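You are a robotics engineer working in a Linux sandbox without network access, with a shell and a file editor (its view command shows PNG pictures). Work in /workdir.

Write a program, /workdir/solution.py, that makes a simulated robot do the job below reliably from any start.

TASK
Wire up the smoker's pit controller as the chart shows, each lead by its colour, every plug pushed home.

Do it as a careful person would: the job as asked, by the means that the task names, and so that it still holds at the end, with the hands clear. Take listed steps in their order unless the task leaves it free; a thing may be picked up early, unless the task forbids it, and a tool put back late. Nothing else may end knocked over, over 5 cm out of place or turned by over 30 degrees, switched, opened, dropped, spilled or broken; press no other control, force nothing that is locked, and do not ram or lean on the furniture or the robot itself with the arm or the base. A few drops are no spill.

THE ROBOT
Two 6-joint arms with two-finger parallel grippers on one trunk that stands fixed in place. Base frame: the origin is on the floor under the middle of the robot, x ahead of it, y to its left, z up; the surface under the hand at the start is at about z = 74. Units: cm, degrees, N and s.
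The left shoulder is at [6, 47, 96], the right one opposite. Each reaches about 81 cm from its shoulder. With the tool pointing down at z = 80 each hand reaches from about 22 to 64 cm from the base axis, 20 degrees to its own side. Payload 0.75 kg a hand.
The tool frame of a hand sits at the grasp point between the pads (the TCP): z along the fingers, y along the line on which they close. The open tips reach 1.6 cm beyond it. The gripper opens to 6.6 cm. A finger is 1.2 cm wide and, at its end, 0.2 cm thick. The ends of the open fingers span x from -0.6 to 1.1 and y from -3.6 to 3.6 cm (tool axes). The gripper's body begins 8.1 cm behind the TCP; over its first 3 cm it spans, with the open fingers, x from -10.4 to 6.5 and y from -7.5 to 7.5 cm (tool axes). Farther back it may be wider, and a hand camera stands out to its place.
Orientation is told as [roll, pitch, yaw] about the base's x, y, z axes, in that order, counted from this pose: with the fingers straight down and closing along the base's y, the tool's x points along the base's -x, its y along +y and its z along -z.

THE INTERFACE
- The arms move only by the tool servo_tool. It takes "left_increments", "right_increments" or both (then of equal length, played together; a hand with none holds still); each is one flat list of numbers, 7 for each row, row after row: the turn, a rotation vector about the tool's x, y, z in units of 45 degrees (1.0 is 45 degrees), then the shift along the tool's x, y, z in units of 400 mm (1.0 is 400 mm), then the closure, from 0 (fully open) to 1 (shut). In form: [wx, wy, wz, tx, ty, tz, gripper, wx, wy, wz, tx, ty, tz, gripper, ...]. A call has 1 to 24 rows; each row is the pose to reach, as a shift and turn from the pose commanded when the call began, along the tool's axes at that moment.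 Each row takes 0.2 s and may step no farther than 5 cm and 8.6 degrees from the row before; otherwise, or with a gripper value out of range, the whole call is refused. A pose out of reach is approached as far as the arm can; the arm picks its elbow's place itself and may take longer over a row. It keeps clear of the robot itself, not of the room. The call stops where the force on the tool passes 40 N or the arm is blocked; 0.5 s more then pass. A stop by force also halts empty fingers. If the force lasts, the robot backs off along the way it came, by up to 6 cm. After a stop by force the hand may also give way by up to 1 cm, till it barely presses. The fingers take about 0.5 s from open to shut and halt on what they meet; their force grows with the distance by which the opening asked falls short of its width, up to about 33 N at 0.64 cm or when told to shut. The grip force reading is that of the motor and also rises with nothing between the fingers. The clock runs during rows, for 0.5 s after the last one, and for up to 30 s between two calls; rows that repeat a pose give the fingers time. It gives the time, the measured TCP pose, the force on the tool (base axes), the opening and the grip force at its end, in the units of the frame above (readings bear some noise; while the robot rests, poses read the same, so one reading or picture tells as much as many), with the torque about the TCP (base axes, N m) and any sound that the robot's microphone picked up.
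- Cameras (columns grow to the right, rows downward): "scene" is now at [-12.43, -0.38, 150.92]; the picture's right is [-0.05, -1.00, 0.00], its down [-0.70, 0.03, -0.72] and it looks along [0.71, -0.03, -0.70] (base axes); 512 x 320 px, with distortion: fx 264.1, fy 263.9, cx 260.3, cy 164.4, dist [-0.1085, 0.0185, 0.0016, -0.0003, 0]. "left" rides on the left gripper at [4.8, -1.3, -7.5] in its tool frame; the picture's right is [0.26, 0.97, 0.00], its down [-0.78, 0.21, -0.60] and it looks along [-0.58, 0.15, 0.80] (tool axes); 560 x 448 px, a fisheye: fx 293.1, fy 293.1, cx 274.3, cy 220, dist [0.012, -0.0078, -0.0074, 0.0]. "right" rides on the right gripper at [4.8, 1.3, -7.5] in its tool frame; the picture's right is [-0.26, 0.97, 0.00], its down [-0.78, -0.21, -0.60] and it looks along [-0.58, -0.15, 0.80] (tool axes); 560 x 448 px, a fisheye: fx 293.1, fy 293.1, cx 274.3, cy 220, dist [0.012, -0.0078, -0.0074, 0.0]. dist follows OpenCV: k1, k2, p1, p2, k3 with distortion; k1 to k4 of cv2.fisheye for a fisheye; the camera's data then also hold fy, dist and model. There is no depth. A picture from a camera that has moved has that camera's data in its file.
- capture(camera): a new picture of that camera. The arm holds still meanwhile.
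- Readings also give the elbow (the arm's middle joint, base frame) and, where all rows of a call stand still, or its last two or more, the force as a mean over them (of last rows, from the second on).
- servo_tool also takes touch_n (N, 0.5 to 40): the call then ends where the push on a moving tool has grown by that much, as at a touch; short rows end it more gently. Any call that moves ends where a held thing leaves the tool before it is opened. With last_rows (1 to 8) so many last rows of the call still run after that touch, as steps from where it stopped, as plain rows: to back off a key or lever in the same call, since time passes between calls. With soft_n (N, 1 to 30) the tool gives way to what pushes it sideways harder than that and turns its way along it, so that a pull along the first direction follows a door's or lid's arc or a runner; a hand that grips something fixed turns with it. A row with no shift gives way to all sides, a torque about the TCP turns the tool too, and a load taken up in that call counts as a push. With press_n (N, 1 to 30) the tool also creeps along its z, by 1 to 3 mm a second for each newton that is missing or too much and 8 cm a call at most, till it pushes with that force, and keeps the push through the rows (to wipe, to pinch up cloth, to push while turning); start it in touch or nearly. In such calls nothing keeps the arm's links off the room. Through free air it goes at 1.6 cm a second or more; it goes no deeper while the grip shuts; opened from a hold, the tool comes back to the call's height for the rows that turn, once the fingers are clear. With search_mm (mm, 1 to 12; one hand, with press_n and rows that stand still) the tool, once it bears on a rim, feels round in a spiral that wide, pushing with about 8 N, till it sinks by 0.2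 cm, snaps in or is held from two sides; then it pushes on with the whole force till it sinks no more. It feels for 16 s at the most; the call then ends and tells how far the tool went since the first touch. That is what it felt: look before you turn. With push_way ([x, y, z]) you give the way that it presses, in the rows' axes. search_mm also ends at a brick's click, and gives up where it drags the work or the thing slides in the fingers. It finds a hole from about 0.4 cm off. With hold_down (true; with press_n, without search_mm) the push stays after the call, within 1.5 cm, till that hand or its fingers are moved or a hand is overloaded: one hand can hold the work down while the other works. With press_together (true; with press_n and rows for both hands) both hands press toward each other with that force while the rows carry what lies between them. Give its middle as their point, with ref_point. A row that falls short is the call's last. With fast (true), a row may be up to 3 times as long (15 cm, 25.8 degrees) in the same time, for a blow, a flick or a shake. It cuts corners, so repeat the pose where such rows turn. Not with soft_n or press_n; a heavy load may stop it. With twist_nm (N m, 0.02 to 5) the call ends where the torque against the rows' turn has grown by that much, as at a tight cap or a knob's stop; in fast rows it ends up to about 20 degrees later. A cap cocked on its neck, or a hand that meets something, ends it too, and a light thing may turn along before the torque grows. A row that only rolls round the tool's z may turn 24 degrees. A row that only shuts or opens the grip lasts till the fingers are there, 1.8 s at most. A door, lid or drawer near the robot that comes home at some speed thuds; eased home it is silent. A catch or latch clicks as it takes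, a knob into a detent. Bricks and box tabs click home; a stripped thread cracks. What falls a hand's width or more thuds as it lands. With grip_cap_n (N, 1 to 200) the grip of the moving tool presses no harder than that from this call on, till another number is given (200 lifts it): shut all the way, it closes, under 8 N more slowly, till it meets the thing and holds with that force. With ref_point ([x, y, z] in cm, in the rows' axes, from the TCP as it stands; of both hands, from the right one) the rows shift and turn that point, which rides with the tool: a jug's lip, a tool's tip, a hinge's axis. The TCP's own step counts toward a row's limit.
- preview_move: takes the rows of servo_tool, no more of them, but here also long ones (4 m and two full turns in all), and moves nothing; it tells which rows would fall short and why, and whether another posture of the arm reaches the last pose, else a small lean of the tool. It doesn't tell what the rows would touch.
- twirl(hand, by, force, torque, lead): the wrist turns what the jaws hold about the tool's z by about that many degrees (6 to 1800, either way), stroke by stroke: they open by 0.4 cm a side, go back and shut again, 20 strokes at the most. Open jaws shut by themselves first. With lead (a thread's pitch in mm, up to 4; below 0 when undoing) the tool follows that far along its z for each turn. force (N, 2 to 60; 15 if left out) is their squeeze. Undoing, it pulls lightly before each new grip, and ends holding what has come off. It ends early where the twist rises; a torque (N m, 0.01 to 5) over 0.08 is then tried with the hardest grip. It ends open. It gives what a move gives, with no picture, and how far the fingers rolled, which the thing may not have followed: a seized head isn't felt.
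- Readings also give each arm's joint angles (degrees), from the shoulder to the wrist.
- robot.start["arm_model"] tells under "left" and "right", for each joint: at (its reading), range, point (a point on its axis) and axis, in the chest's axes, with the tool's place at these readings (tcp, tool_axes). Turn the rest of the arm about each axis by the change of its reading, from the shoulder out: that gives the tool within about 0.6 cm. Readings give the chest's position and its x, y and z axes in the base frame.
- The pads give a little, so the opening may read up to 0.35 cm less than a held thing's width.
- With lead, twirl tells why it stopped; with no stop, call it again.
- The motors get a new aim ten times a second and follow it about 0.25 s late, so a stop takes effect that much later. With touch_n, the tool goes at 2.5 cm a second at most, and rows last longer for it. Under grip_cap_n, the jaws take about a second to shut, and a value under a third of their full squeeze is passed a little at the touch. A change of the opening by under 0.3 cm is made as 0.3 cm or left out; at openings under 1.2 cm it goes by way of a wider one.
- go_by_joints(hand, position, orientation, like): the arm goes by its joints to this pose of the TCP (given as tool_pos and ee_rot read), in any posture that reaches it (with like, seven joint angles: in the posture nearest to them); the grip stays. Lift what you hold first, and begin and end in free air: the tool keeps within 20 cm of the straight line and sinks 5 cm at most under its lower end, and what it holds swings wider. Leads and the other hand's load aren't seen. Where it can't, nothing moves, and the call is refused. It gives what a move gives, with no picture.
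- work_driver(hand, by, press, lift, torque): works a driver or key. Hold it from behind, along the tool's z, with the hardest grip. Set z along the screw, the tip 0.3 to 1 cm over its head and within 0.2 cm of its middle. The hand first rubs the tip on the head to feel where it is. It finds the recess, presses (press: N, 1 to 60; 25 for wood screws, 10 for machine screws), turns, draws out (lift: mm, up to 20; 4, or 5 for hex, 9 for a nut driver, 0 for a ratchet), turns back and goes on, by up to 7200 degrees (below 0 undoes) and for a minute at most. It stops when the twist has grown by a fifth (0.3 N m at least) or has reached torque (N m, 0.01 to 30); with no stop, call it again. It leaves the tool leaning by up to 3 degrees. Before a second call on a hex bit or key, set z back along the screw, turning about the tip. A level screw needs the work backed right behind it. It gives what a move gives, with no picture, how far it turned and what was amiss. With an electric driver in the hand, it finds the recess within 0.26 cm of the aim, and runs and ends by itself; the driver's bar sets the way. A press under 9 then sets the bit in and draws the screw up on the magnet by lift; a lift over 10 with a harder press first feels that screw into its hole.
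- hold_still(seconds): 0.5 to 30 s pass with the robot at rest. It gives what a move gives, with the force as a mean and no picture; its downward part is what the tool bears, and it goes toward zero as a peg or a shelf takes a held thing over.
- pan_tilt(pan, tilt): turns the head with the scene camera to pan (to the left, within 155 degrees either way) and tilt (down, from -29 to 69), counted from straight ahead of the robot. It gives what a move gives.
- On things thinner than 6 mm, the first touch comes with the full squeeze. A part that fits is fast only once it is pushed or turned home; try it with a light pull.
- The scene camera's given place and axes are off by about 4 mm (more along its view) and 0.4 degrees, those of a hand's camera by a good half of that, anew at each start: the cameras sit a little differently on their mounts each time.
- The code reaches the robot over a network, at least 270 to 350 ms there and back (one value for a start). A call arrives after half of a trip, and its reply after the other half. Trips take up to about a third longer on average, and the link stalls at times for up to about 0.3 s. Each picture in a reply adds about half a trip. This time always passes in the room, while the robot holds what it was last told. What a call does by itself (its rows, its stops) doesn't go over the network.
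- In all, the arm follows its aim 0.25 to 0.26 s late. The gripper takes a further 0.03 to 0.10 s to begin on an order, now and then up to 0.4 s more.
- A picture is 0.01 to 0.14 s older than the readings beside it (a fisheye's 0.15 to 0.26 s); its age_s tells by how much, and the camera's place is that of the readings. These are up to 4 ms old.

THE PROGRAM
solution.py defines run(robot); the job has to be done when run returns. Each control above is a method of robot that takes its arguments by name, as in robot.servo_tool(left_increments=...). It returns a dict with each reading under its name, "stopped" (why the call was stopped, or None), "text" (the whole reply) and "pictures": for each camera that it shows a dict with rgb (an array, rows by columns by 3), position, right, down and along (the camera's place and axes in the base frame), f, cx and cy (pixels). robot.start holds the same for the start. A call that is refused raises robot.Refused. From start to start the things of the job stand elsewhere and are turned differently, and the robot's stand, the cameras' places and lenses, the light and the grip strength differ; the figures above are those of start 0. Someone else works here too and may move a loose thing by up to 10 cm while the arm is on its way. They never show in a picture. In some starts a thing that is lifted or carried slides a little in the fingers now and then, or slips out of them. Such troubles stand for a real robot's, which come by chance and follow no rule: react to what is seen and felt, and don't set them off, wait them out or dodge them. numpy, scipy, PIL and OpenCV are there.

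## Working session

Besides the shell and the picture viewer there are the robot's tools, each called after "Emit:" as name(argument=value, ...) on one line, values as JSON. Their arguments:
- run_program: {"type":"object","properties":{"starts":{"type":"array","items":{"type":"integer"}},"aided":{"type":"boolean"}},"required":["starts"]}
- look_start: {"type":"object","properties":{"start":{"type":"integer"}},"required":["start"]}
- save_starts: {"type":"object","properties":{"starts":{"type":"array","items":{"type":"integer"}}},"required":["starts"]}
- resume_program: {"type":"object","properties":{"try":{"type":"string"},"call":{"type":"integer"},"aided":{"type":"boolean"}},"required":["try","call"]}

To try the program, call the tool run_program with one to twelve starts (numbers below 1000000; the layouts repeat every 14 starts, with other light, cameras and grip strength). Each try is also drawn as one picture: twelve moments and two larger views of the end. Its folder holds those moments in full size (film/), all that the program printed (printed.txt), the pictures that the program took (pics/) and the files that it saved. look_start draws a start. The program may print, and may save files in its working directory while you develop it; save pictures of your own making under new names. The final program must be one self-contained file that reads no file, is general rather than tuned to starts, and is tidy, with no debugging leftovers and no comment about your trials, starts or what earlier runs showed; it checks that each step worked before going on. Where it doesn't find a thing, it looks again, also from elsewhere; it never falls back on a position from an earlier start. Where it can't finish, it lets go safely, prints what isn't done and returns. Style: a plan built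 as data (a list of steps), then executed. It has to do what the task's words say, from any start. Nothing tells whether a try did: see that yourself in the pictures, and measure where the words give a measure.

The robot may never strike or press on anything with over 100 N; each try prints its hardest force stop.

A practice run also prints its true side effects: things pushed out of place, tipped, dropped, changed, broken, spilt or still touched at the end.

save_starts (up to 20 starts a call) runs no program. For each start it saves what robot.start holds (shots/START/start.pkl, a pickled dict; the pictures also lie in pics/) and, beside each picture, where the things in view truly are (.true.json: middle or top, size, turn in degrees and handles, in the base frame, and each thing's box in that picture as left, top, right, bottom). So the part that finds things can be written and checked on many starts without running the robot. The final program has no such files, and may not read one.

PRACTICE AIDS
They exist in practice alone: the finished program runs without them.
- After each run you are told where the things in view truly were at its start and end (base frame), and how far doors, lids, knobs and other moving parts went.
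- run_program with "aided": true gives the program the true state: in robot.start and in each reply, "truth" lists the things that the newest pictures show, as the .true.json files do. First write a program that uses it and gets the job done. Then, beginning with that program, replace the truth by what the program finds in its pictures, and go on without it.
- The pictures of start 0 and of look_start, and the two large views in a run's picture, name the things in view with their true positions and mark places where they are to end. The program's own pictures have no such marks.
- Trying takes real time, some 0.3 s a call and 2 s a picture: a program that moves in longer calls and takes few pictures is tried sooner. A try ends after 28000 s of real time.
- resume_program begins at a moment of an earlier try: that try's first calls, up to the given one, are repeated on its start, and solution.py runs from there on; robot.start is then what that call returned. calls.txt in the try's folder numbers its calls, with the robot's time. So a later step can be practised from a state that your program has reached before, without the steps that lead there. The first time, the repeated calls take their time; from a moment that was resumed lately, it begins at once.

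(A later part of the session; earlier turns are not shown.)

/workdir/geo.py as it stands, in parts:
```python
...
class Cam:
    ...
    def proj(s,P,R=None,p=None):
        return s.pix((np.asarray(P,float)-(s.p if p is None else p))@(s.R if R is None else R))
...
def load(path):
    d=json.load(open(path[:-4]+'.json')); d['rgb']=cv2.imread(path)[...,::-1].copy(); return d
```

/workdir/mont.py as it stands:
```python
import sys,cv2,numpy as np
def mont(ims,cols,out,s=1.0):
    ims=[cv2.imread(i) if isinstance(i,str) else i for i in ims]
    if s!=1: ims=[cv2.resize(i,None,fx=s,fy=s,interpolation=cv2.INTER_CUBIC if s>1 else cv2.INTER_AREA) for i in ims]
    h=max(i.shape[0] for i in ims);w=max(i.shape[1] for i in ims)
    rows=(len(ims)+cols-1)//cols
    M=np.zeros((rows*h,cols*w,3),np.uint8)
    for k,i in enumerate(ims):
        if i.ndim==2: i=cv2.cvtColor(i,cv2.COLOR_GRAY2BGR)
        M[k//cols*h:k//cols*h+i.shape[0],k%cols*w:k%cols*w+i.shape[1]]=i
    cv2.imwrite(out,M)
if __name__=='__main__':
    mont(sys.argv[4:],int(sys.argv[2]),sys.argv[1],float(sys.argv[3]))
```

```bash
cd /workdir; cat > an2.py <<'EOF'
from geo import *
import glob
from mont import mont
from scipy import ndimage as ndi
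ims=[]
Y=np.array([31.15,22.13,17.64,8.63,4.31,0,-4.3,-8.55,-19.49,-32.76])
for f in ['runs/003_start0/pics/005_scene.png']+[sorted(glob.glob(d+'/pics/*scene.png'))[-1] for d in sorted(glob.glob('runs/005_*'))]:
    c=Cam(load(f)); s=15
    ys=52-np.arange(104*s)/s; xs=66-np.arange(16*s)/s
    yy,xx=np.meshgrid(ys,xs)
    uv=c.proj(np.stack([xx,yy,np.full_like(xx,78.2)],-1)).astype(np.float32)
    im=cv2.remap(c.rgb[...,::-1],uv[...,0],uv[...,1],cv2.INTER_CUBIC)
    g=im.min(-1).astype(np.float32); g=cv2.GaussianBlur(g,(0,0),.7*s)-cv2.GaussianBlur(g,(0,0),1.6*s)
    best=None
    for a in np.arange(-6,6.1,.25):
        acc=np.zeros_like(g)
        for y in Y:
            M=np.float32([[1,0,y*np.cos(np.radians(a))*s],[0,1,-y*np.sin(np.radians(a))*s]])
            acc+=cv2.warpAffine(g,M,g.shape[::-1])
        i=np.unravel_index(acc.argmax(),acc.shape)
        if best is None or acc.max()>best[0]: best=(acc.max(),a,xs[i[0]],ys[i[1]])
    print(f,np.round(best,2))
    _,a,x0,y0=best
    for y in Y: cv2.circle(im,(int((52-y0-y*np.cos(np.radians(a)))*s),int((66-x0+y*np.sin(np.radians(a)))*s)),3,(0,0,255),-1)
    ims.append(im)
mont(ims,1,'v/a.png',0.8)
EOF
python3 an2.py
```

```text
runs/003_start0/pics/005_scene.png [5.4285e+02 5.0000e-01 5.5270e+01 6.2000e+00]
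runs/005_start1/pics/005_scene.png [445.23   0.5   54.33  -5.27]
runs/005_start2/pics/005_scene.png [449.95   0.5   50.4   -5.13]
runs/005_start6/pics/005_scene.png [ 4.2283e+02  2.5000e-01  5.4130e+01 -5.6700e+00]
runs/005_start7/pics/005_scene.png [4.9687e+02 2.5000e-01 5.4730e+01 6.0000e-01]
runs/005_start8/pics/005_scene.png [ 4.891e+02  2.500e-01  5.560e+01 -5.600e+00]
```

View /workdir/v/a.png

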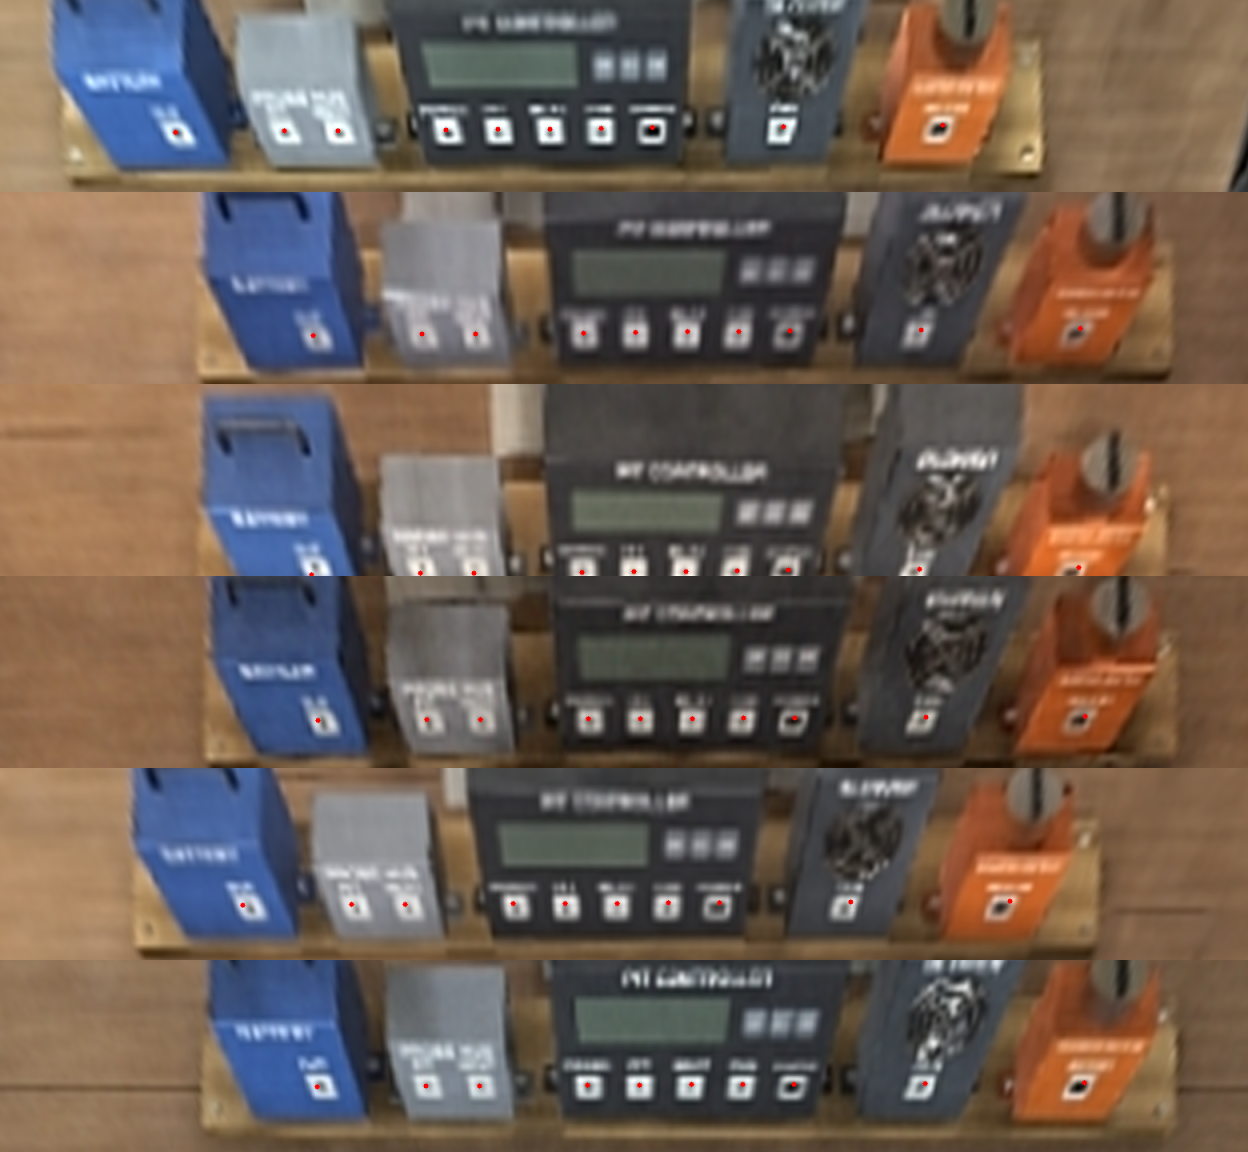

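```bash
cd /workdir; python3 -c "
import cv2
from mont import mont
P='runs/004_start0/pics/'
mont([cv2.imread(P+'075_left.png')[90:260,0:260],cv2.imread(P+'005_left.png')[70:240,150:410],cv2.imread(P+'037_right.png')[70:240,150:410],cv2.imread(P+'013_left.png')[70:240,150:410]],2,'v/a.png',3.2)"
```

```text
(no output)
```

View /workdir/v/a.png

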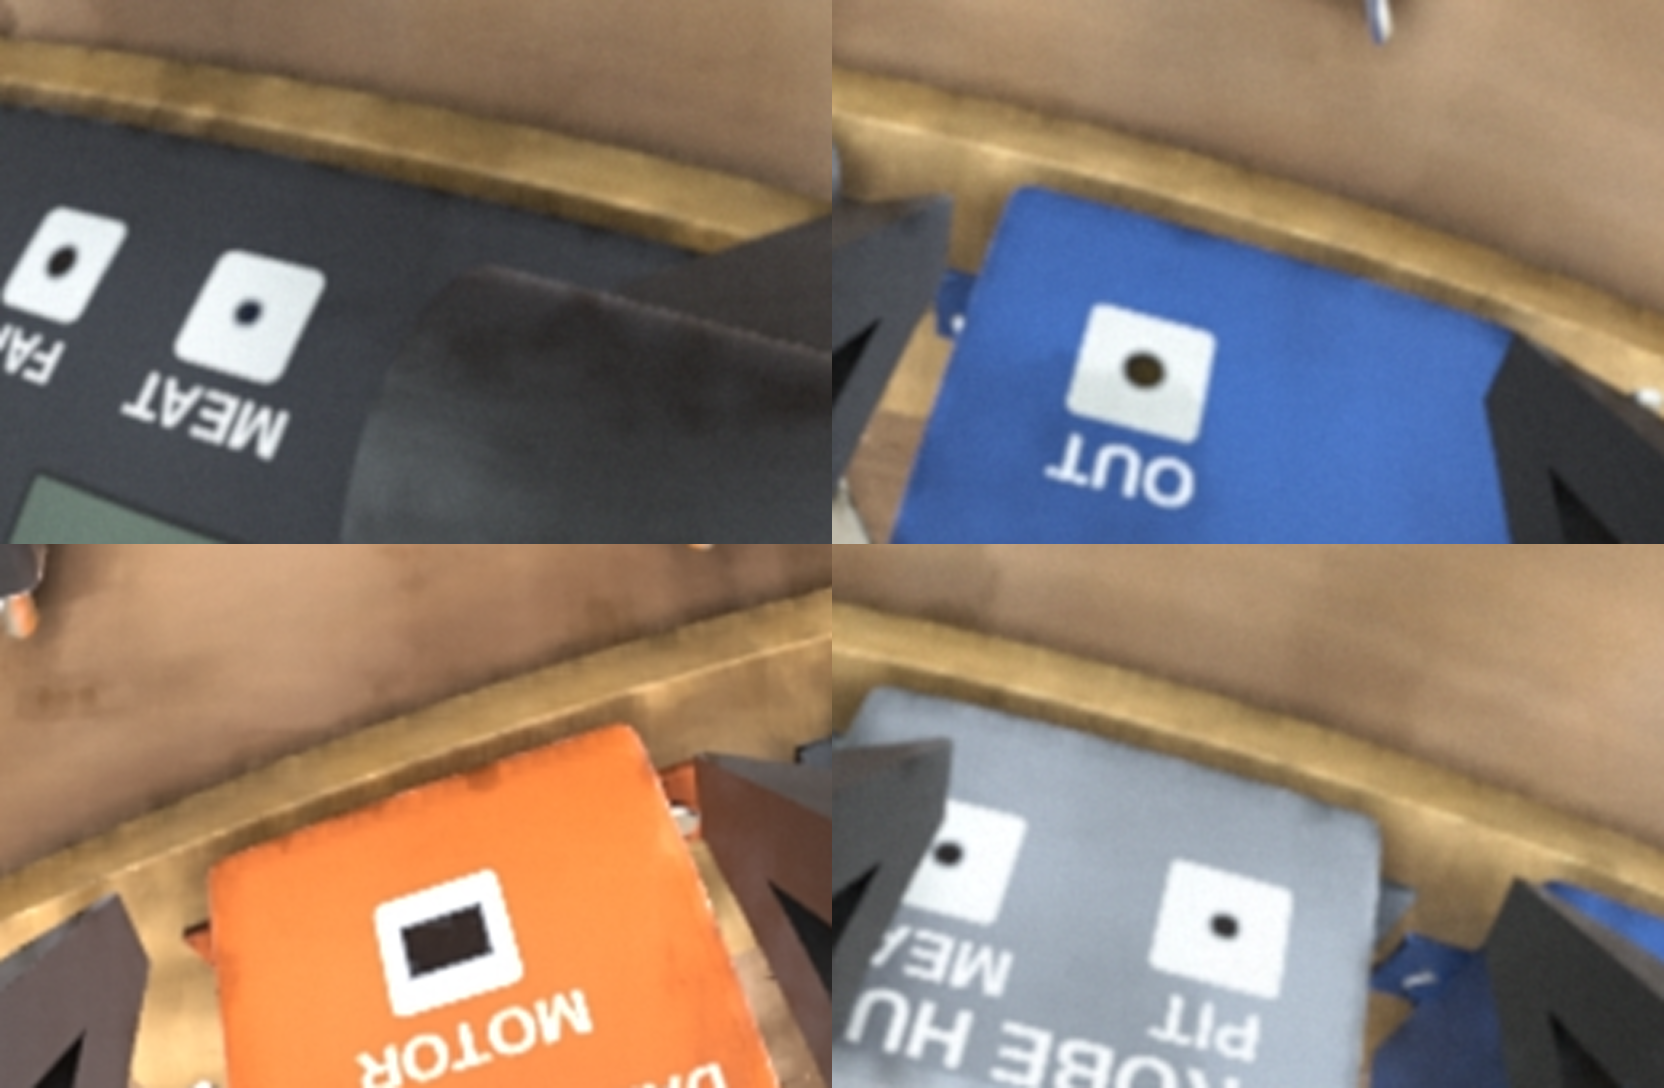

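```bash
cd /workdir; cat > trk.py <<'EOF'
from geo import *
from scipy import ndimage as ndi
PAR=dict(y0=31.15,y1=22.13,y2=17.64,y3=8.6,y4=4.3,y5=0.,y6=-4.3,y7=-8.6,y8=-19.49,y9=-32.76,a=1.05,zb=-3.1,fx=-1.0,fz=-4.3,
  l0=9.35,l1=-2.6,l2=3.55,l3=7.15,b0=-4.85,bs=2.03,bw=.85,b2=4.3,b3=6.3,ct=9.3,bt=10.3,
  d0=38.1,d1=28.1,d2=24.4,d3=15.2,d4=11.,d5=-11.,d6=-15.,d7=-24.,d8=-28.7,d9=-36.7,hw=.68,hh=.46,
  x0=0.,x1=0.,x3=0.,x4=0.)
DEV=[0,1,1,2,2,2,2,2,3,4]
def model(m):
    E=[]
    def seg(a,b,n,ch,step=.35,cnt=None,tag=''):
        a,b=np.array(a,float),np.array(b,float)
        for t in (np.arange(cnt)+.5)/cnt: E.append((a+(b-a)*t,(b-a)/np.linalg.norm(b-a),n,ch,tag))
    def rect(x,y0,y1,z0,z1,ch,r,ny,nz,sg=1,tag=''):
        seg([x,y0+r,z0],[x,y1-r,z0],[0,0,sg],ch,cnt=ny,tag=tag);seg([x,y0+r,z1],[x,y1-r,z1],[0,0,-sg],ch,cnt=ny,tag=tag)
        seg([x,y0,z0+r],[x,y0,z1-r],[0,sg,0],ch,cnt=nz,tag=tag);seg([x,y1,z0+r],[x,y1,z1-r],[0,-sg,0],ch,cnt=nz,tag=tag)
    X=[m['x0'],m['x1'],0,m['x3'],m['x4']]
    for i in range(10):
        y=m['y%d'%i];a=m['a']; rect(X[DEV[i]],y-a,y+a,-a,a,0,.25,4,4,tag='plate')
        if i in(7,9): rect(X[DEV[i]],y-m['hw'],y+m['hw'],-m['hh'],m['hh'],0,.15,2,1,-1,tag='hole')
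    rect(0,m['l1'],m['l0'],m['l2'],m['l3'],1,.3,14,5,tag='lcd')
    for k in range(3):
        y=m['b0']-k*m['bs']; rect(0,y-m['bw'],y+m['bw'],m['b2'],m['b3'],1,.3,2,2,tag='btn')
    for k,n in enumerate((9,9,20,9,8)):
        seg([X[k],m['d%d'%(2*k)]-.6,m['zb']],[X[k],m['d%d'%(2*k+1)]+.6,m['zb']],[0,0,-1],2,cnt=n,tag='bot%d'%k)
    seg([m['fx'],41,m['fz']],[m['fx'],-40,m['fz']],[0,0,1],2,cnt=60,tag='foot')
    return [np.array([e[i] for e in E]) for i in range(5)]
def feats(rgb):
    f=cv2.GaussianBlur(rgb.astype(np.float32),(0,0),.7)
    s=f.sum(-1)+20
    return np.stack([f.min(-1)/60,np.log(f[...,1]+10)/.35,(2*f[...,1]-f[...,0]-f[...,2])/s/.05])
def search(F,c,R,p,M,w):
    P,T,N,CH=M[:4]
    uv=c.proj(P,R,p);t=c.proj(P+.1*T,R,p)-uv;n=c.proj(P+.1*N,R,p)-uv
    t/=np.linalg.norm(t,axis=1,keepdims=True); nn=np.c_[-t[:,1],t[:,0]]; sc=(nn*n).sum(1); nn*=np.sign(sc)[:,None]
    X=(P-p)@R
    ok=(uv>w+4).all(1)&(uv<np.array(F.shape[:0:-1])-w-5).all(1)&(X[:,2]>.52*np.linalg.norm(X,axis=1))&(np.abs(sc)>.5)
    s=np.arange(-w-2,w+2.1,.5);a=np.array([-2,-1,0,1,2.])*np.where(CH==2,2.,.8)[:,None]
    q=uv[:,None,None]+s[None,:,None,None]*nn[:,None,None]+a[:,None,:,None]*t[:,None,None]
    v=ndi.map_coordinates(F,[np.broadcast_to(CH[:,None,None],q.shape[:3]),q[...,1],q[...,0]],order=1,mode='nearest').mean(2)
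    g=v[:,6:]-v[:,:-6];s=s[3:-3]
    pk=(g[:,1:-1]>=g[:,2:])&(g[:,1:-1]>g[:,:-2])
    i=np.argmax(np.where(pk,np.minimum(g[:,1:-1],1.5)*np.exp(-.5*(s[1:-1]/w)**2),-1),1)+1;k=np.arange(len(P))
    den=g[k,i-1]-2*g[k,i]+g[k,i+1]
    off=s[i]+.25*(g[k,i-1]-g[k,i+1])/np.minimum(den,-1e-6)
    ok&=pk[k,i-1]&(g[k,i]>.55)
    return ok,uv+off[:,None]*nn,nn
def track(c,R,p,M,Rp,pp,sp=.5,sr=2.,ws=(6,4,3,2),mask=None):
    F=feats(c.rgb)
    for w in ws:
        ok,q,nn=search(F,c,R,p,M,w)
        if mask is not None:
            qi=np.clip(q.round().astype(int),0,np.array(mask.shape[::-1])-1); ok&=~mask[qi[:,1],qi[:,0]]
        P,q,nn=M[0][ok],q[ok],nn[ok]; sg=np.where(M[3][ok]==2,1.,.5)
        for it in range(4):
            f=lambda d:((c.proj(P,Rot.from_rotvec(d[3:],degrees=True).as_matrix()@R,p+d[:3])-q)*nn).sum(1)
            r=f(np.zeros(6));Jm=np.array([(f(e*.01)-r)/.01 for e in np.eye(6)]).T
            W=1/(1+(r/(w/3.5))**2)**2/sg**2
            pr=np.r_[p-pp,Rot.from_matrix(R@Rp.T).as_rotvec(degrees=True)];L=np.diag([sp**-2.]*3+[sr**-2.]*3)
            H=Jm.T@(W[:,None]*Jm)+L; d=-np.linalg.solve(H,Jm.T@(W*r)+L@pr)
            R=Rot.from_rotvec(d[3:],degrees=True).as_matrix()@R;p=p+d[:3]
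    return R,p,np.flatnonzero(ok),q,nn,r,np.linalg.inv(H)
def draw(c,R,p,M,idx,r):
    im=cv2.resize(c.rgb[...,::-1],None,fx=2,fy=2,interpolation=cv2.INTER_CUBIC);uv=c.proj(M[0],R,p)*2+.5
    for u in uv: cv2.circle(im,tuple(np.clip(u,-99,9999).round().astype(int)),1,(255,0,255),-1)
    for i,e in zip(idx,r): cv2.circle(im,tuple(uv[i].round().astype(int)),2,(0,255,0) if abs(e)<1 else (0,0,255),-1)
    return im
EOF
cat > ba2.py <<'EOF'
from trk import *
from scipy.optimize import least_squares
from scipy.sparse import lil_matrix
from mont import mont
out,Y=pickle.load(open('ba1.pkl','rb'));O=np.array([55,Y[5],78])
fs=[f for f in out if '030_right' not in f];C=[Cam(load(f)) for f in fs];poses=[(out[f][0],out[f][1]-O) for f in fs]
m=dict(PAR);keys=[k for k in m if k not in('y5','ct','bt','fz') and k[0]!='d']
for rnd in range(3):
    M=model(m);obs=[]
    for i,c in enumerate(C):
        R,p=poses[i];R,p,idx,q,nn,r,_=track(c,R,p,M,R,p,.3,1.,ws=(6,4,3) if rnd==0 else (3,2));poses[i]=(R,p);obs.append((idx,q,nn,r))
    keys2=keys+['fz'];nk=len(keys2)
    M0=model(m)[0];B=np.array([model({**m,k:m[k]+1e-3})[0]-M0 for k in keys2])/1e-3
    def res(x):
        P=M0+np.tensordot(x[:nk],B,1);d=x[nk+3:].reshape(-1,6);r=[]
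        for c,(R,p),(idx,q,nn,_),di in zip(C,poses,obs,d):
            r.append(((c.proj(P[idx],Rot.from_rotvec(di[3:],degrees=True).as_matrix()@R,p+di[:3])-q)*nn).sum(1)/np.where(M[3][idx]==2,1.,.5))
            r.append((p+di[:3]+O+x[nk:nk+3]-c.p)/.6)
        return np.concatenate(r)
    x=np.zeros(nk+3+6*len(C))
    for it in range(6):
        r=res(x);Jm=np.array([(res(x+e*1e-3)-r)/1e-3 for e in np.eye(len(x))]).T;W=1/(1+r**2)
        H=Jm.T@(W[:,None]*Jm)+np.eye(len(x))*.3; x-=np.linalg.solve(H,Jm.T@(W*r)+.3*x)
    for k,v in zip(keys2,x): m[k]+=v
    d=x[nk+3:].reshape(-1,6);poses=[(Rot.from_rotvec(di[3:],degrees=True).as_matrix()@R,p+di[:3]) for (R,p),di in zip(poses,d)]
    print(rnd,np.median(np.abs(r)),O+x[nk:nk+3],{k:round(float(m[k]),2) for k in keys2})
print({k:round(float(v),3) for k,v in zip(keys2,np.sqrt(np.diag(np.linalg.inv(H))))})
pickle.dump((dict(zip(fs,poses)),m),open('ba2.pkl','wb'))
M=model(m)
for tag in np.unique(M[4]):
    e=np.concatenate([o[3][M[4][o[0]]==tag] for o in obs]); print(tag,len(e),np.median(e).round(2),np.median(np.abs(e)).round(2),(np.abs(e)<1).mean().round(2))
sel=[i for i,f in enumerate(fs) if any(s in f for s in('4_start0/pics/075','4_start0/pics/037','4_start0/pics/015','4_start0/pics/052'))]
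mont([draw(C[i],*poses[i],M,obs[i][0],obs[i][3]) for i in sel],2,'v/a.png',.8)
EOF
time python3 ba2.py
```

```text
0 0.19481511482743136 [54.20775063  5.03999486 77.9845931 ] {'y0': 30.56, 'y1': 21.74, 'y2': 17.34, 'y3': 8.44, 'y4': 4.22, 'y6': -4.22, 'y7': -8.45, 'y8': -19.11, 'y9': -32.15, 'a': 1.03, 'zb': -3.15, 'fx': -0.52, 'l0': 9.16, 'l1': -2.5, 'l2': 3.49, 'l3': 6.97, 'b0': -4.58, 'bs': 2.0, 'bw': 0.86, 'b2': 4.2, 'b3': 6.27, 'hw': 0.64, 'hh': 0.44, 'x0': -0.06, 'x1': -0.04, 'x3': -0.0, 'x4': -0.04, 'fz': -4.39}
1 0.1852530457992985 [54.07996069  5.04379119 78.01089399] {'y0': 30.38, 'y1': 21.62, 'y2': 17.24, 'y3': 8.39, 'y4': 4.2, 'y6': -4.2, 'y7': -8.4, 'y8': -18.99, 'y9': -31.98, 'a': 1.03, 'zb': -3.13, 'fx': -0.52, 'l0': 9.1, 'l1': -2.48, 'l2': 3.47, 'l3': 6.93, 'b0': -4.55, 'bs': 1.98, 'bw': 0.85, 'b2': 4.18, 'b3': 6.23, 'hw': 0.64, 'hh': 0.44, 'x0': -0.05, 'x1': -0.03, 'x3': -0.0, 'x4': -0.03, 'fz': -4.35}
2 0.18300292804797622 [54.04977235  5.04478901 78.01703832] {'y0': 30.33, 'y1': 21.58, 'y2': 17.21, 'y3': 8.38, 'y4': 4.19, 'y6': -4.19, 'y7': -8.38, 'y8': -18.96, 'y9': -31.93, 'a': 1.02, 'zb': -3.12, 'fx': -0.52, 'l0': 9.08, 'l1': -2.48, 'l2': 3.47, 'l3': 6.92, 'b0': -4.54, 'bs': 1.98, 'bw': 0.85, 'b2': 4.17, 'b3': 6.22, 'hw': 0.64, 'hh': 0.44, 'x0': -0.05, 'x1': -0.03, 'x3': -0.0, 'x4': -0.03, 'fz': -4.35}
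{'y0': 0.153, 'y1': 0.107, 'y2': 0.086, 'y3': 0.042, 'y4': 0.021, 'y6': 0.022, 'y7': 0.042, 'y8': 0.094, 'y9': 0.159, 'a': 0.005, 'zb': 0.017, 'fx': 0.038, 'l0': 0.046, 'l1': 0.015, 'l2': 0.017, 'l3': 0.034, 'b0': 0.024, 'bs': 0.011, 'bw': 0.005, 'b2': 0.021, 'b3': 0.031, 'hw': 0.007, 'hh': 0.005, 'x0': 0.015, 'x1': 0.01, 'x3': 0.014, 'x4': 0.018, 'fz': 0.039}
bot0 143 -0.03 0.21 0.95
bot1 63 -0.73 0.73 0.75
bot2 183 0.26 0.43 0.9
bot3 7 -0.22 0.22 1.0
bot4 81 -0.17 0.43 0.85
btn 222 0.02 0.08 0.99
foot 732 -0.0 0.18 1.0
hole 129 0.04 0.15 0.99
lcd 441 0.01 0.06 0.99
plate 1891 0.01 0.08 0.98
real	0m17.222s
user	0m18.677s
sys	0m0.411s
```

View /workdir/v/a.png

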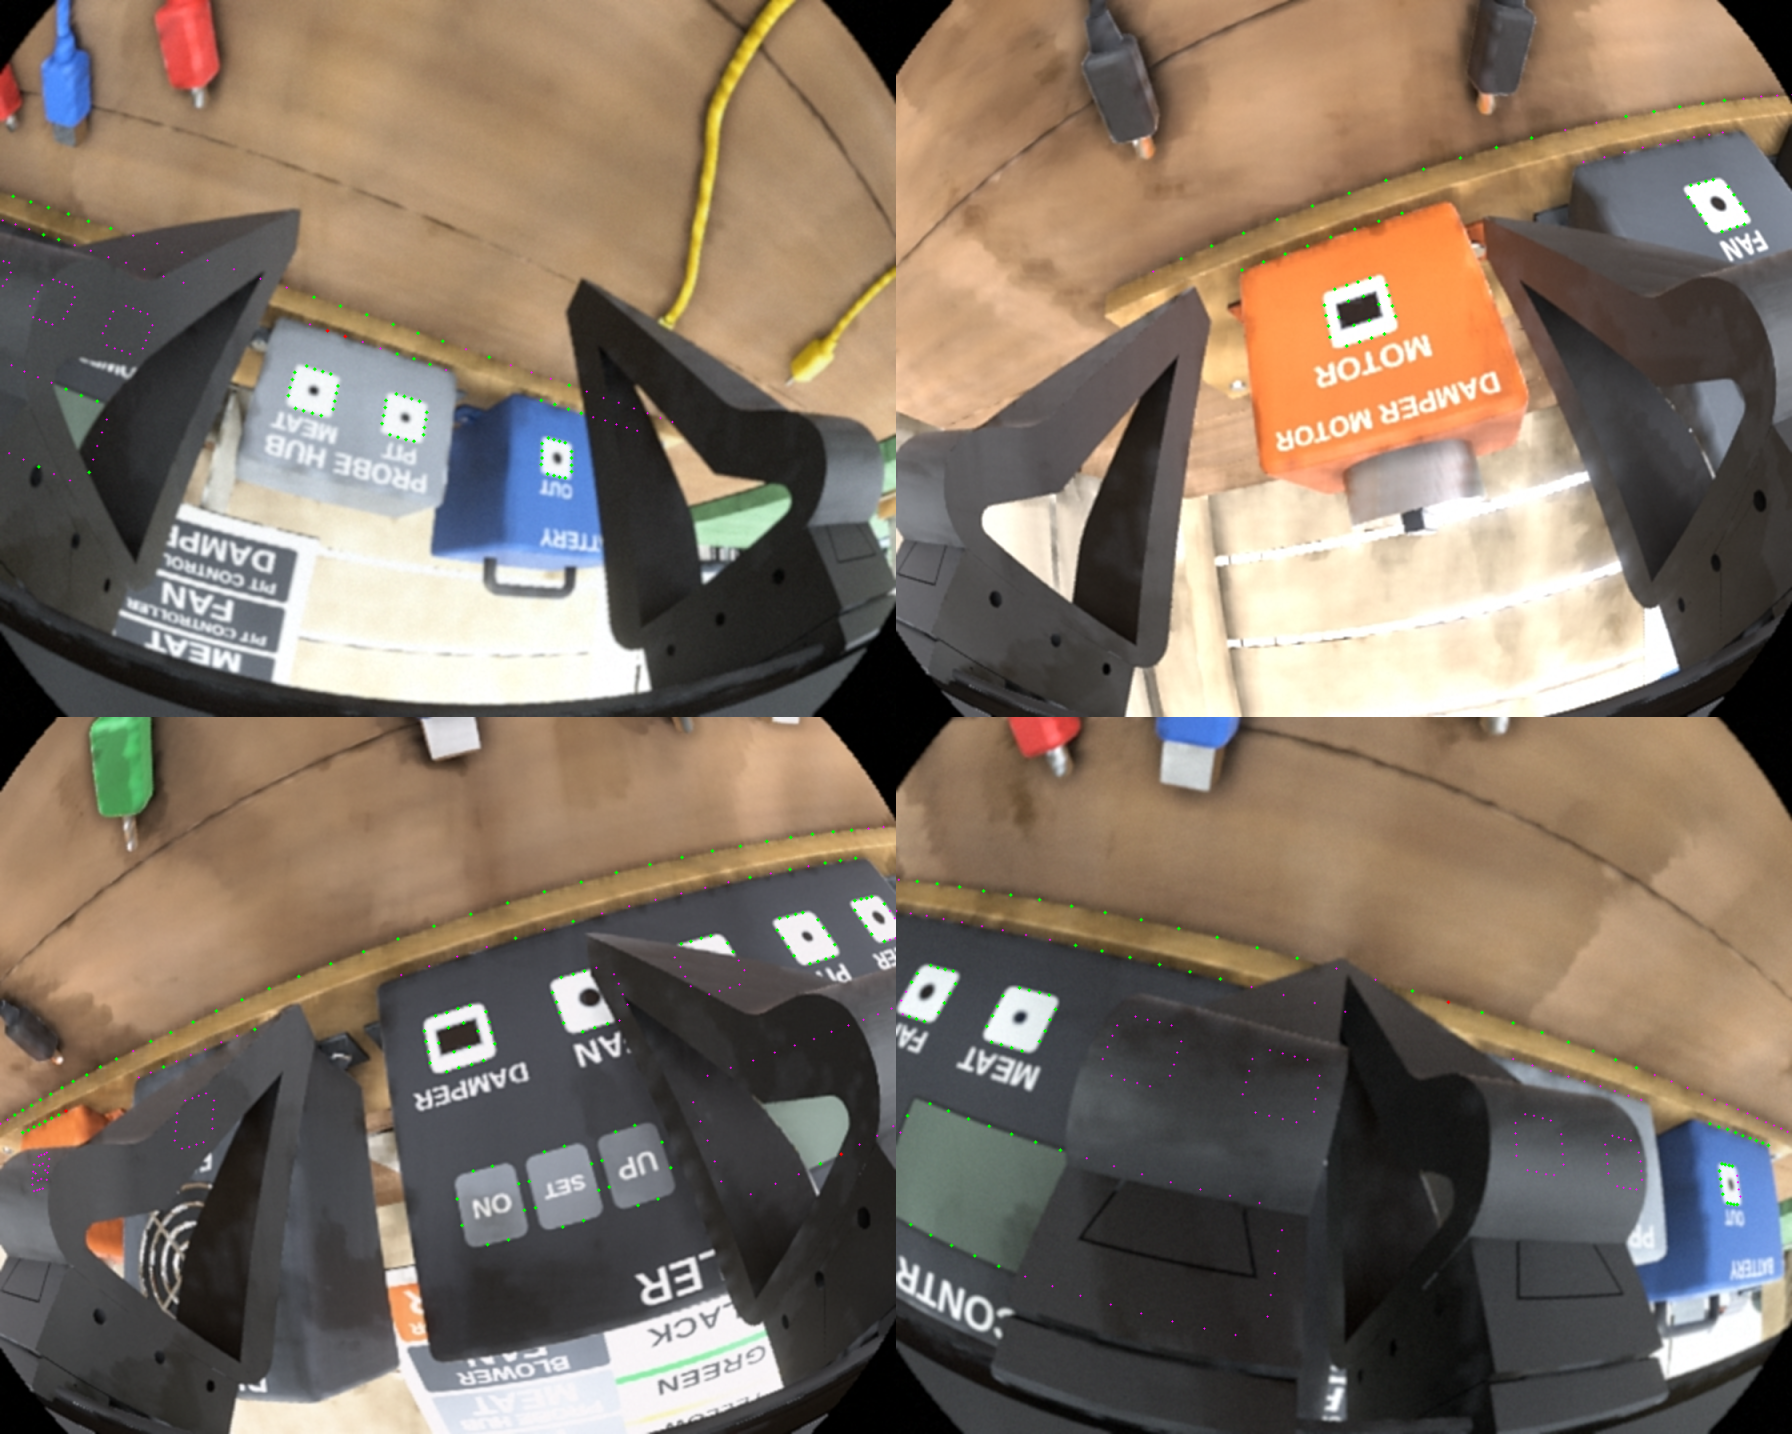

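```bash
cd /workdir; cat > plugfit0.py <<'EOF'
from trk import *
from mont import mont
from scipy.optimize import least_squares
poses,m=pickle.load(open('ba2.pkl','rb'))
T=[t for t in json.load(open('shots/0/pics/000_scene.true.json'))['things'] if 'plug' in t['name']]
def boxpts(L,w,h,r):
    d=np.array([[a,b,c] for a in(-1,0,1) for b in(-1,0,1) for c in(-1,0,1) if a or b or c],float);d/=np.linalg.norm(d,axis=1,keepdims=True)
    return np.array([np.array([a*(L/2-r),b*(w/2-r),c*(h/2-r)])+r*e for a in(-1,1) for b in(-1,1) for c in(-1,1) for e in d if (e*[a,b,c]>=0).all()])
def plugness(rgb,col):
    f=cv2.GaussianBlur(rgb.astype(np.float32),(0,0),.7);R,G,B=f[...,0],f[...,1],f[...,2]
    if col=='red': return (R-2*G+.9*B)/70
    if col=='yellow': return (G-.2*R-B)/60
    if col=='green': return (G-R)/50
    if col=='blue': return (B-R)/70
    return (B-R)/22
def Rz(a): return Rot.from_euler('z',a,degrees=True).as_matrix()
def sil(c,R,p,V):
    uv=c.proj(V,R,p);h=cv2.convexHull(uv.astype(np.float32),returnPoints=False)[:,0];o=[]
    ce=uv.mean(0)
    for a,b in zip(h,np.roll(h,-1)):
        d=uv[b]-uv[a];l=np.linalg.norm(d)
        if l<3: continue
        n=np.array([-d[1],d[0]])/l; n*=np.sign(n@(ce-uv[a]))
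        for t in (np.arange(int(l/3))+.5)/int(l/3): o.append((a,b,t,*n))
    return np.array(o)
def srch(F,uv,nn,w):
    s=np.arange(-w-2,w+2.1,.5);q=uv[:,None]+s[None,:,None]*nn[:,None]
    v=ndi.map_coordinates(F,[q[...,1],q[...,0]],order=1,mode='nearest');g=v[:,6:]-v[:,:-6];s=s[3:-3]
    i=np.argmax(g[:,1:-1],1)+1;k=np.arange(len(uv));off=s[i]+np.clip(.25*(g[k,i-1]-g[k,i+1])/np.minimum(g[k,i-1]-2*g[k,i]+g[k,i+1],-1e-6),-.5,.5)
    return (g[k,i]>.45)&(i>1)&(i<len(s)-2),uv+off[:,None]*nn
C={f:Cam(load(f)) for f in poses};O=np.array([54.05,5.04,78.3]);res_=[];ims=[]
for t in T:
    col=t['name'].split()[0];a=t['yaw']+90;x=np.r_[np.array(t['centre'])-O,a,2.5,t['size'][0],1.3]
    V=lambda x:boxpts(x[4],x[5],x[6],.2)@Rz(x[3]).T+x[:3]
    vs=[f for f in poses if (lambda u:25<u[0]<535 and 25<u[1]<(175-.0*u[0]) and np.hypot(*(u-[280,224]))<270)(C[f].proj(x[:3],*poses[f])) and np.linalg.norm(x[:3]-poses[f][1])<26]
    if len(vs)<3: continue
    F={f:plugness(C[f].rgb,col) for f in vs}
    for w in (12,8,5,3,2):
        obs=[]
        for f in vs:
            s=sil(C[f],*poses[f],V(x));A,B=s[:,0].astype(int),s[:,1].astype(int);P=V(x);uv=C[f].proj(P[A]+(P[B]-P[A])*s[:,2:3],*poses[f])
            ok,q=srch(F[f],uv,s[:,3:],w);obs.append((f,A[ok],B[ok],s[ok,2:3],s[ok,3:],q[ok]))
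        def res(y):
            P=V(y);return np.concatenate([((C[f].proj(P[A]+(P[B]-P[A])*u,*poses[f])-q)*n).sum(1) for f,A,B,u,n,q in obs]+[(y[4:]-[2.5,t['size'][0],1.3])*(100 if w>4 else 3)])
        s=least_squares(res,x,loss='cauchy',f_scale=w/4);x=s.x
    print(col,len(vs),(x[:3]+O-t['centre']).round(2),t['centre'][1],(x[3]-a).round(1),x[4:].round(2),'z',x[2].round(2),np.median(np.abs(s.fun)).round(2))
    f=min(vs,key=lambda f:np.linalg.norm(x[:3]-poses[f][1]));u=C[f].proj(x[:3],*poses[f])
    im=cv2.warpAffine(C[f].rgb[...,::-1],np.float32([[3,0,150-3*u[0]],[0,3,200-3*u[1]]]),(300,400),flags=cv2.INTER_CUBIC)
    cv2.polylines(im,[cv2.convexHull(((C[f].proj(V(x),*poses[f])-u)*3+[150,200]).round().astype(np.int32))],True,(255,255,255),1)
    for k in np.arange(-3,3.1,.5): cv2.circle(im,tuple(((C[f].proj(x[:3]+Rz(x[3])[:,0]*k,*poses[f])-u)*3+[150,200]).round().astype(int)),2 if k%1==0 else 1,(255,0,255),-1)
    ims.append(im)
mont(ims,5,'v/a.png')
EOF
python3 plugfit0.py
```

```text
yellow 3 [-0.16 -0.35 -0.06] 45.0 -0.7 [2.8  1.32 1.1 ] z -3.76 0.34
yellow 8 [-0.25 -0.32 -0.03] 36.2 0.1 [2.8  1.18 1.17] z -3.73 0.41
red 10 [ 0.09  0.02 -0.14] 14.4 -0.5 [2.76 1.27 1.17] z -3.84 0.31
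red 14 [ 0.03  0.04 -0.15] 5.0 0.0 [2.72 1.26 1.23] z -3.85 0.29
blue 14 [-0.13  0.03 -0.15] 9.3 -0.5 [2.74 1.58 1.22] z -3.85 0.33
blue 10 [-0.09  0.12 -0.26] -0.7 0.6 [2.73 1.59 1.24] z -3.86 0.24
green 4 [-0.02  0.24 -0.18] -8.3 -0.1 [2.74 1.27 1.2 ] z -3.88 0.26
green 3 [-0.14  0.28 -0.13] -16.7 -0.3 [2.72 1.25 1.26] z -3.83 0.25
black 6 [ 0.01  0.09 -0.34] -20.7 0.3 [2.7  1.29 1.74] z -4.04 0.35
black 4 [-0.07  0.11 -0.19] -30.3 -0.4 [2.72 1.17 1.46] z -3.89 0.39
```

View /workdir/v/a.png

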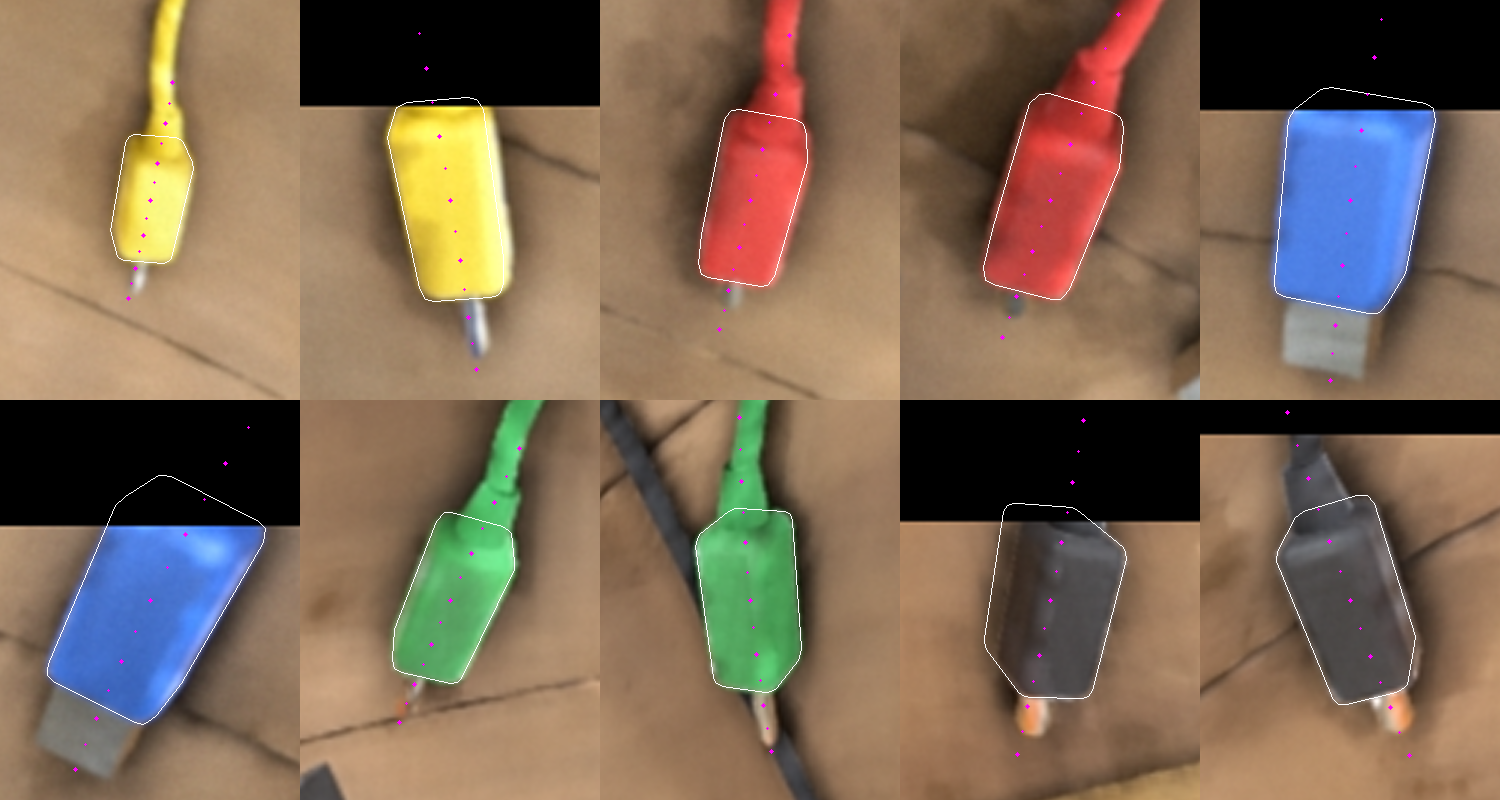

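```bash
cd /workdir; cat > an3.py <<'EOF'
from trk import *; from kin import *; from lib0 import rpy,torpy
import glob
np.set_printoptions(suppress=True,precision=2,linewidth=200)
st=pickle.load(open('shots/0/start.pkl','rb'));K={n:Kin(st,n) for n in ('left','right')}
poses,m=pickle.load(open('ba2.pkl','rb'));print({k:round(float(v)*1.012,2) for k,v in m.items()})
O=np.array([54.2,5.0,78.5]);rows={'left':[],'right':[]}
for run in ('003','004'):
    log=pickle.load(open(f'runs/{run}_start0/log.pkl','rb'))
    for f in poses:
        if run+'_start' not in f: continue
        n='left' if 'left' in f else 'right';c=Cam(load(f))
        o=[o for o in log if n in o['pictures'] and np.allclose(o['pictures'][n]['position'],c.p) ][0]
        q=np.array(o[n+'_joint angles'])[J];p,R=K[n].fk(q)
        Rc=R.T@c.R;pc=R.T@(c.p-p)
        Rt=poses[f][0]@Rc.T;pt=poses[f][1]*1.012+O-Rt@pc
        qt=K[n].ik(pt,Rt,q);rows[n].append((q,pt,Rt,pc))
        print(n[0],'p',p.round(0),'dp',pt-p,'dR',Rot.from_matrix(Rt@R.T).as_rotvec(degrees=True),'dq',qt-q,'F',o[n+'_force'])
    print(pc,Rc.T)
EOF
python3 an3.py
```

```text
{'y0': 30.69, 'y1': 21.84, 'y2': 17.42, 'y3': 8.48, 'y4': 4.24, 'y5': 0.0, 'y6': -4.24, 'y7': -8.48, 'y8': -19.19, 'y9': -32.32, 'a': 1.04, 'zb': -3.16, 'fx': -0.53, 'fz': -4.4, 'l0': 9.19, 'l1': -2.51, 'l2': 3.51, 'l3': 7.01, 'b0': -4.6, 'bs': 2.01, 'bw': 0.86, 'b2': 4.22, 'b3': 6.3, 'ct': 9.41, 'bt': 10.42, 'd0': 38.56, 'd1': 28.44, 'd2': 24.69, 'd3': 15.38, 'd4': 11.13, 'd5': -11.13, 'd6': -15.18, 'd7': -24.29, 'd8': -29.04, 'd9': -37.14, 'hw': 0.64, 'hh': 0.45, 'x0': -0.05, 'x1': -0.03, 'x3': -0.0, 'x4': -0.03}Traceback (most recent call last):
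  File "/workdir/an3.py", line 13, in <module>
    q=np.array(o[n+'_joint angles'])[J];p,R=K[n].fk(q)
               ~^^^^^^^^^^^^^^^^^^^
KeyError: 'left_joint angles'
```

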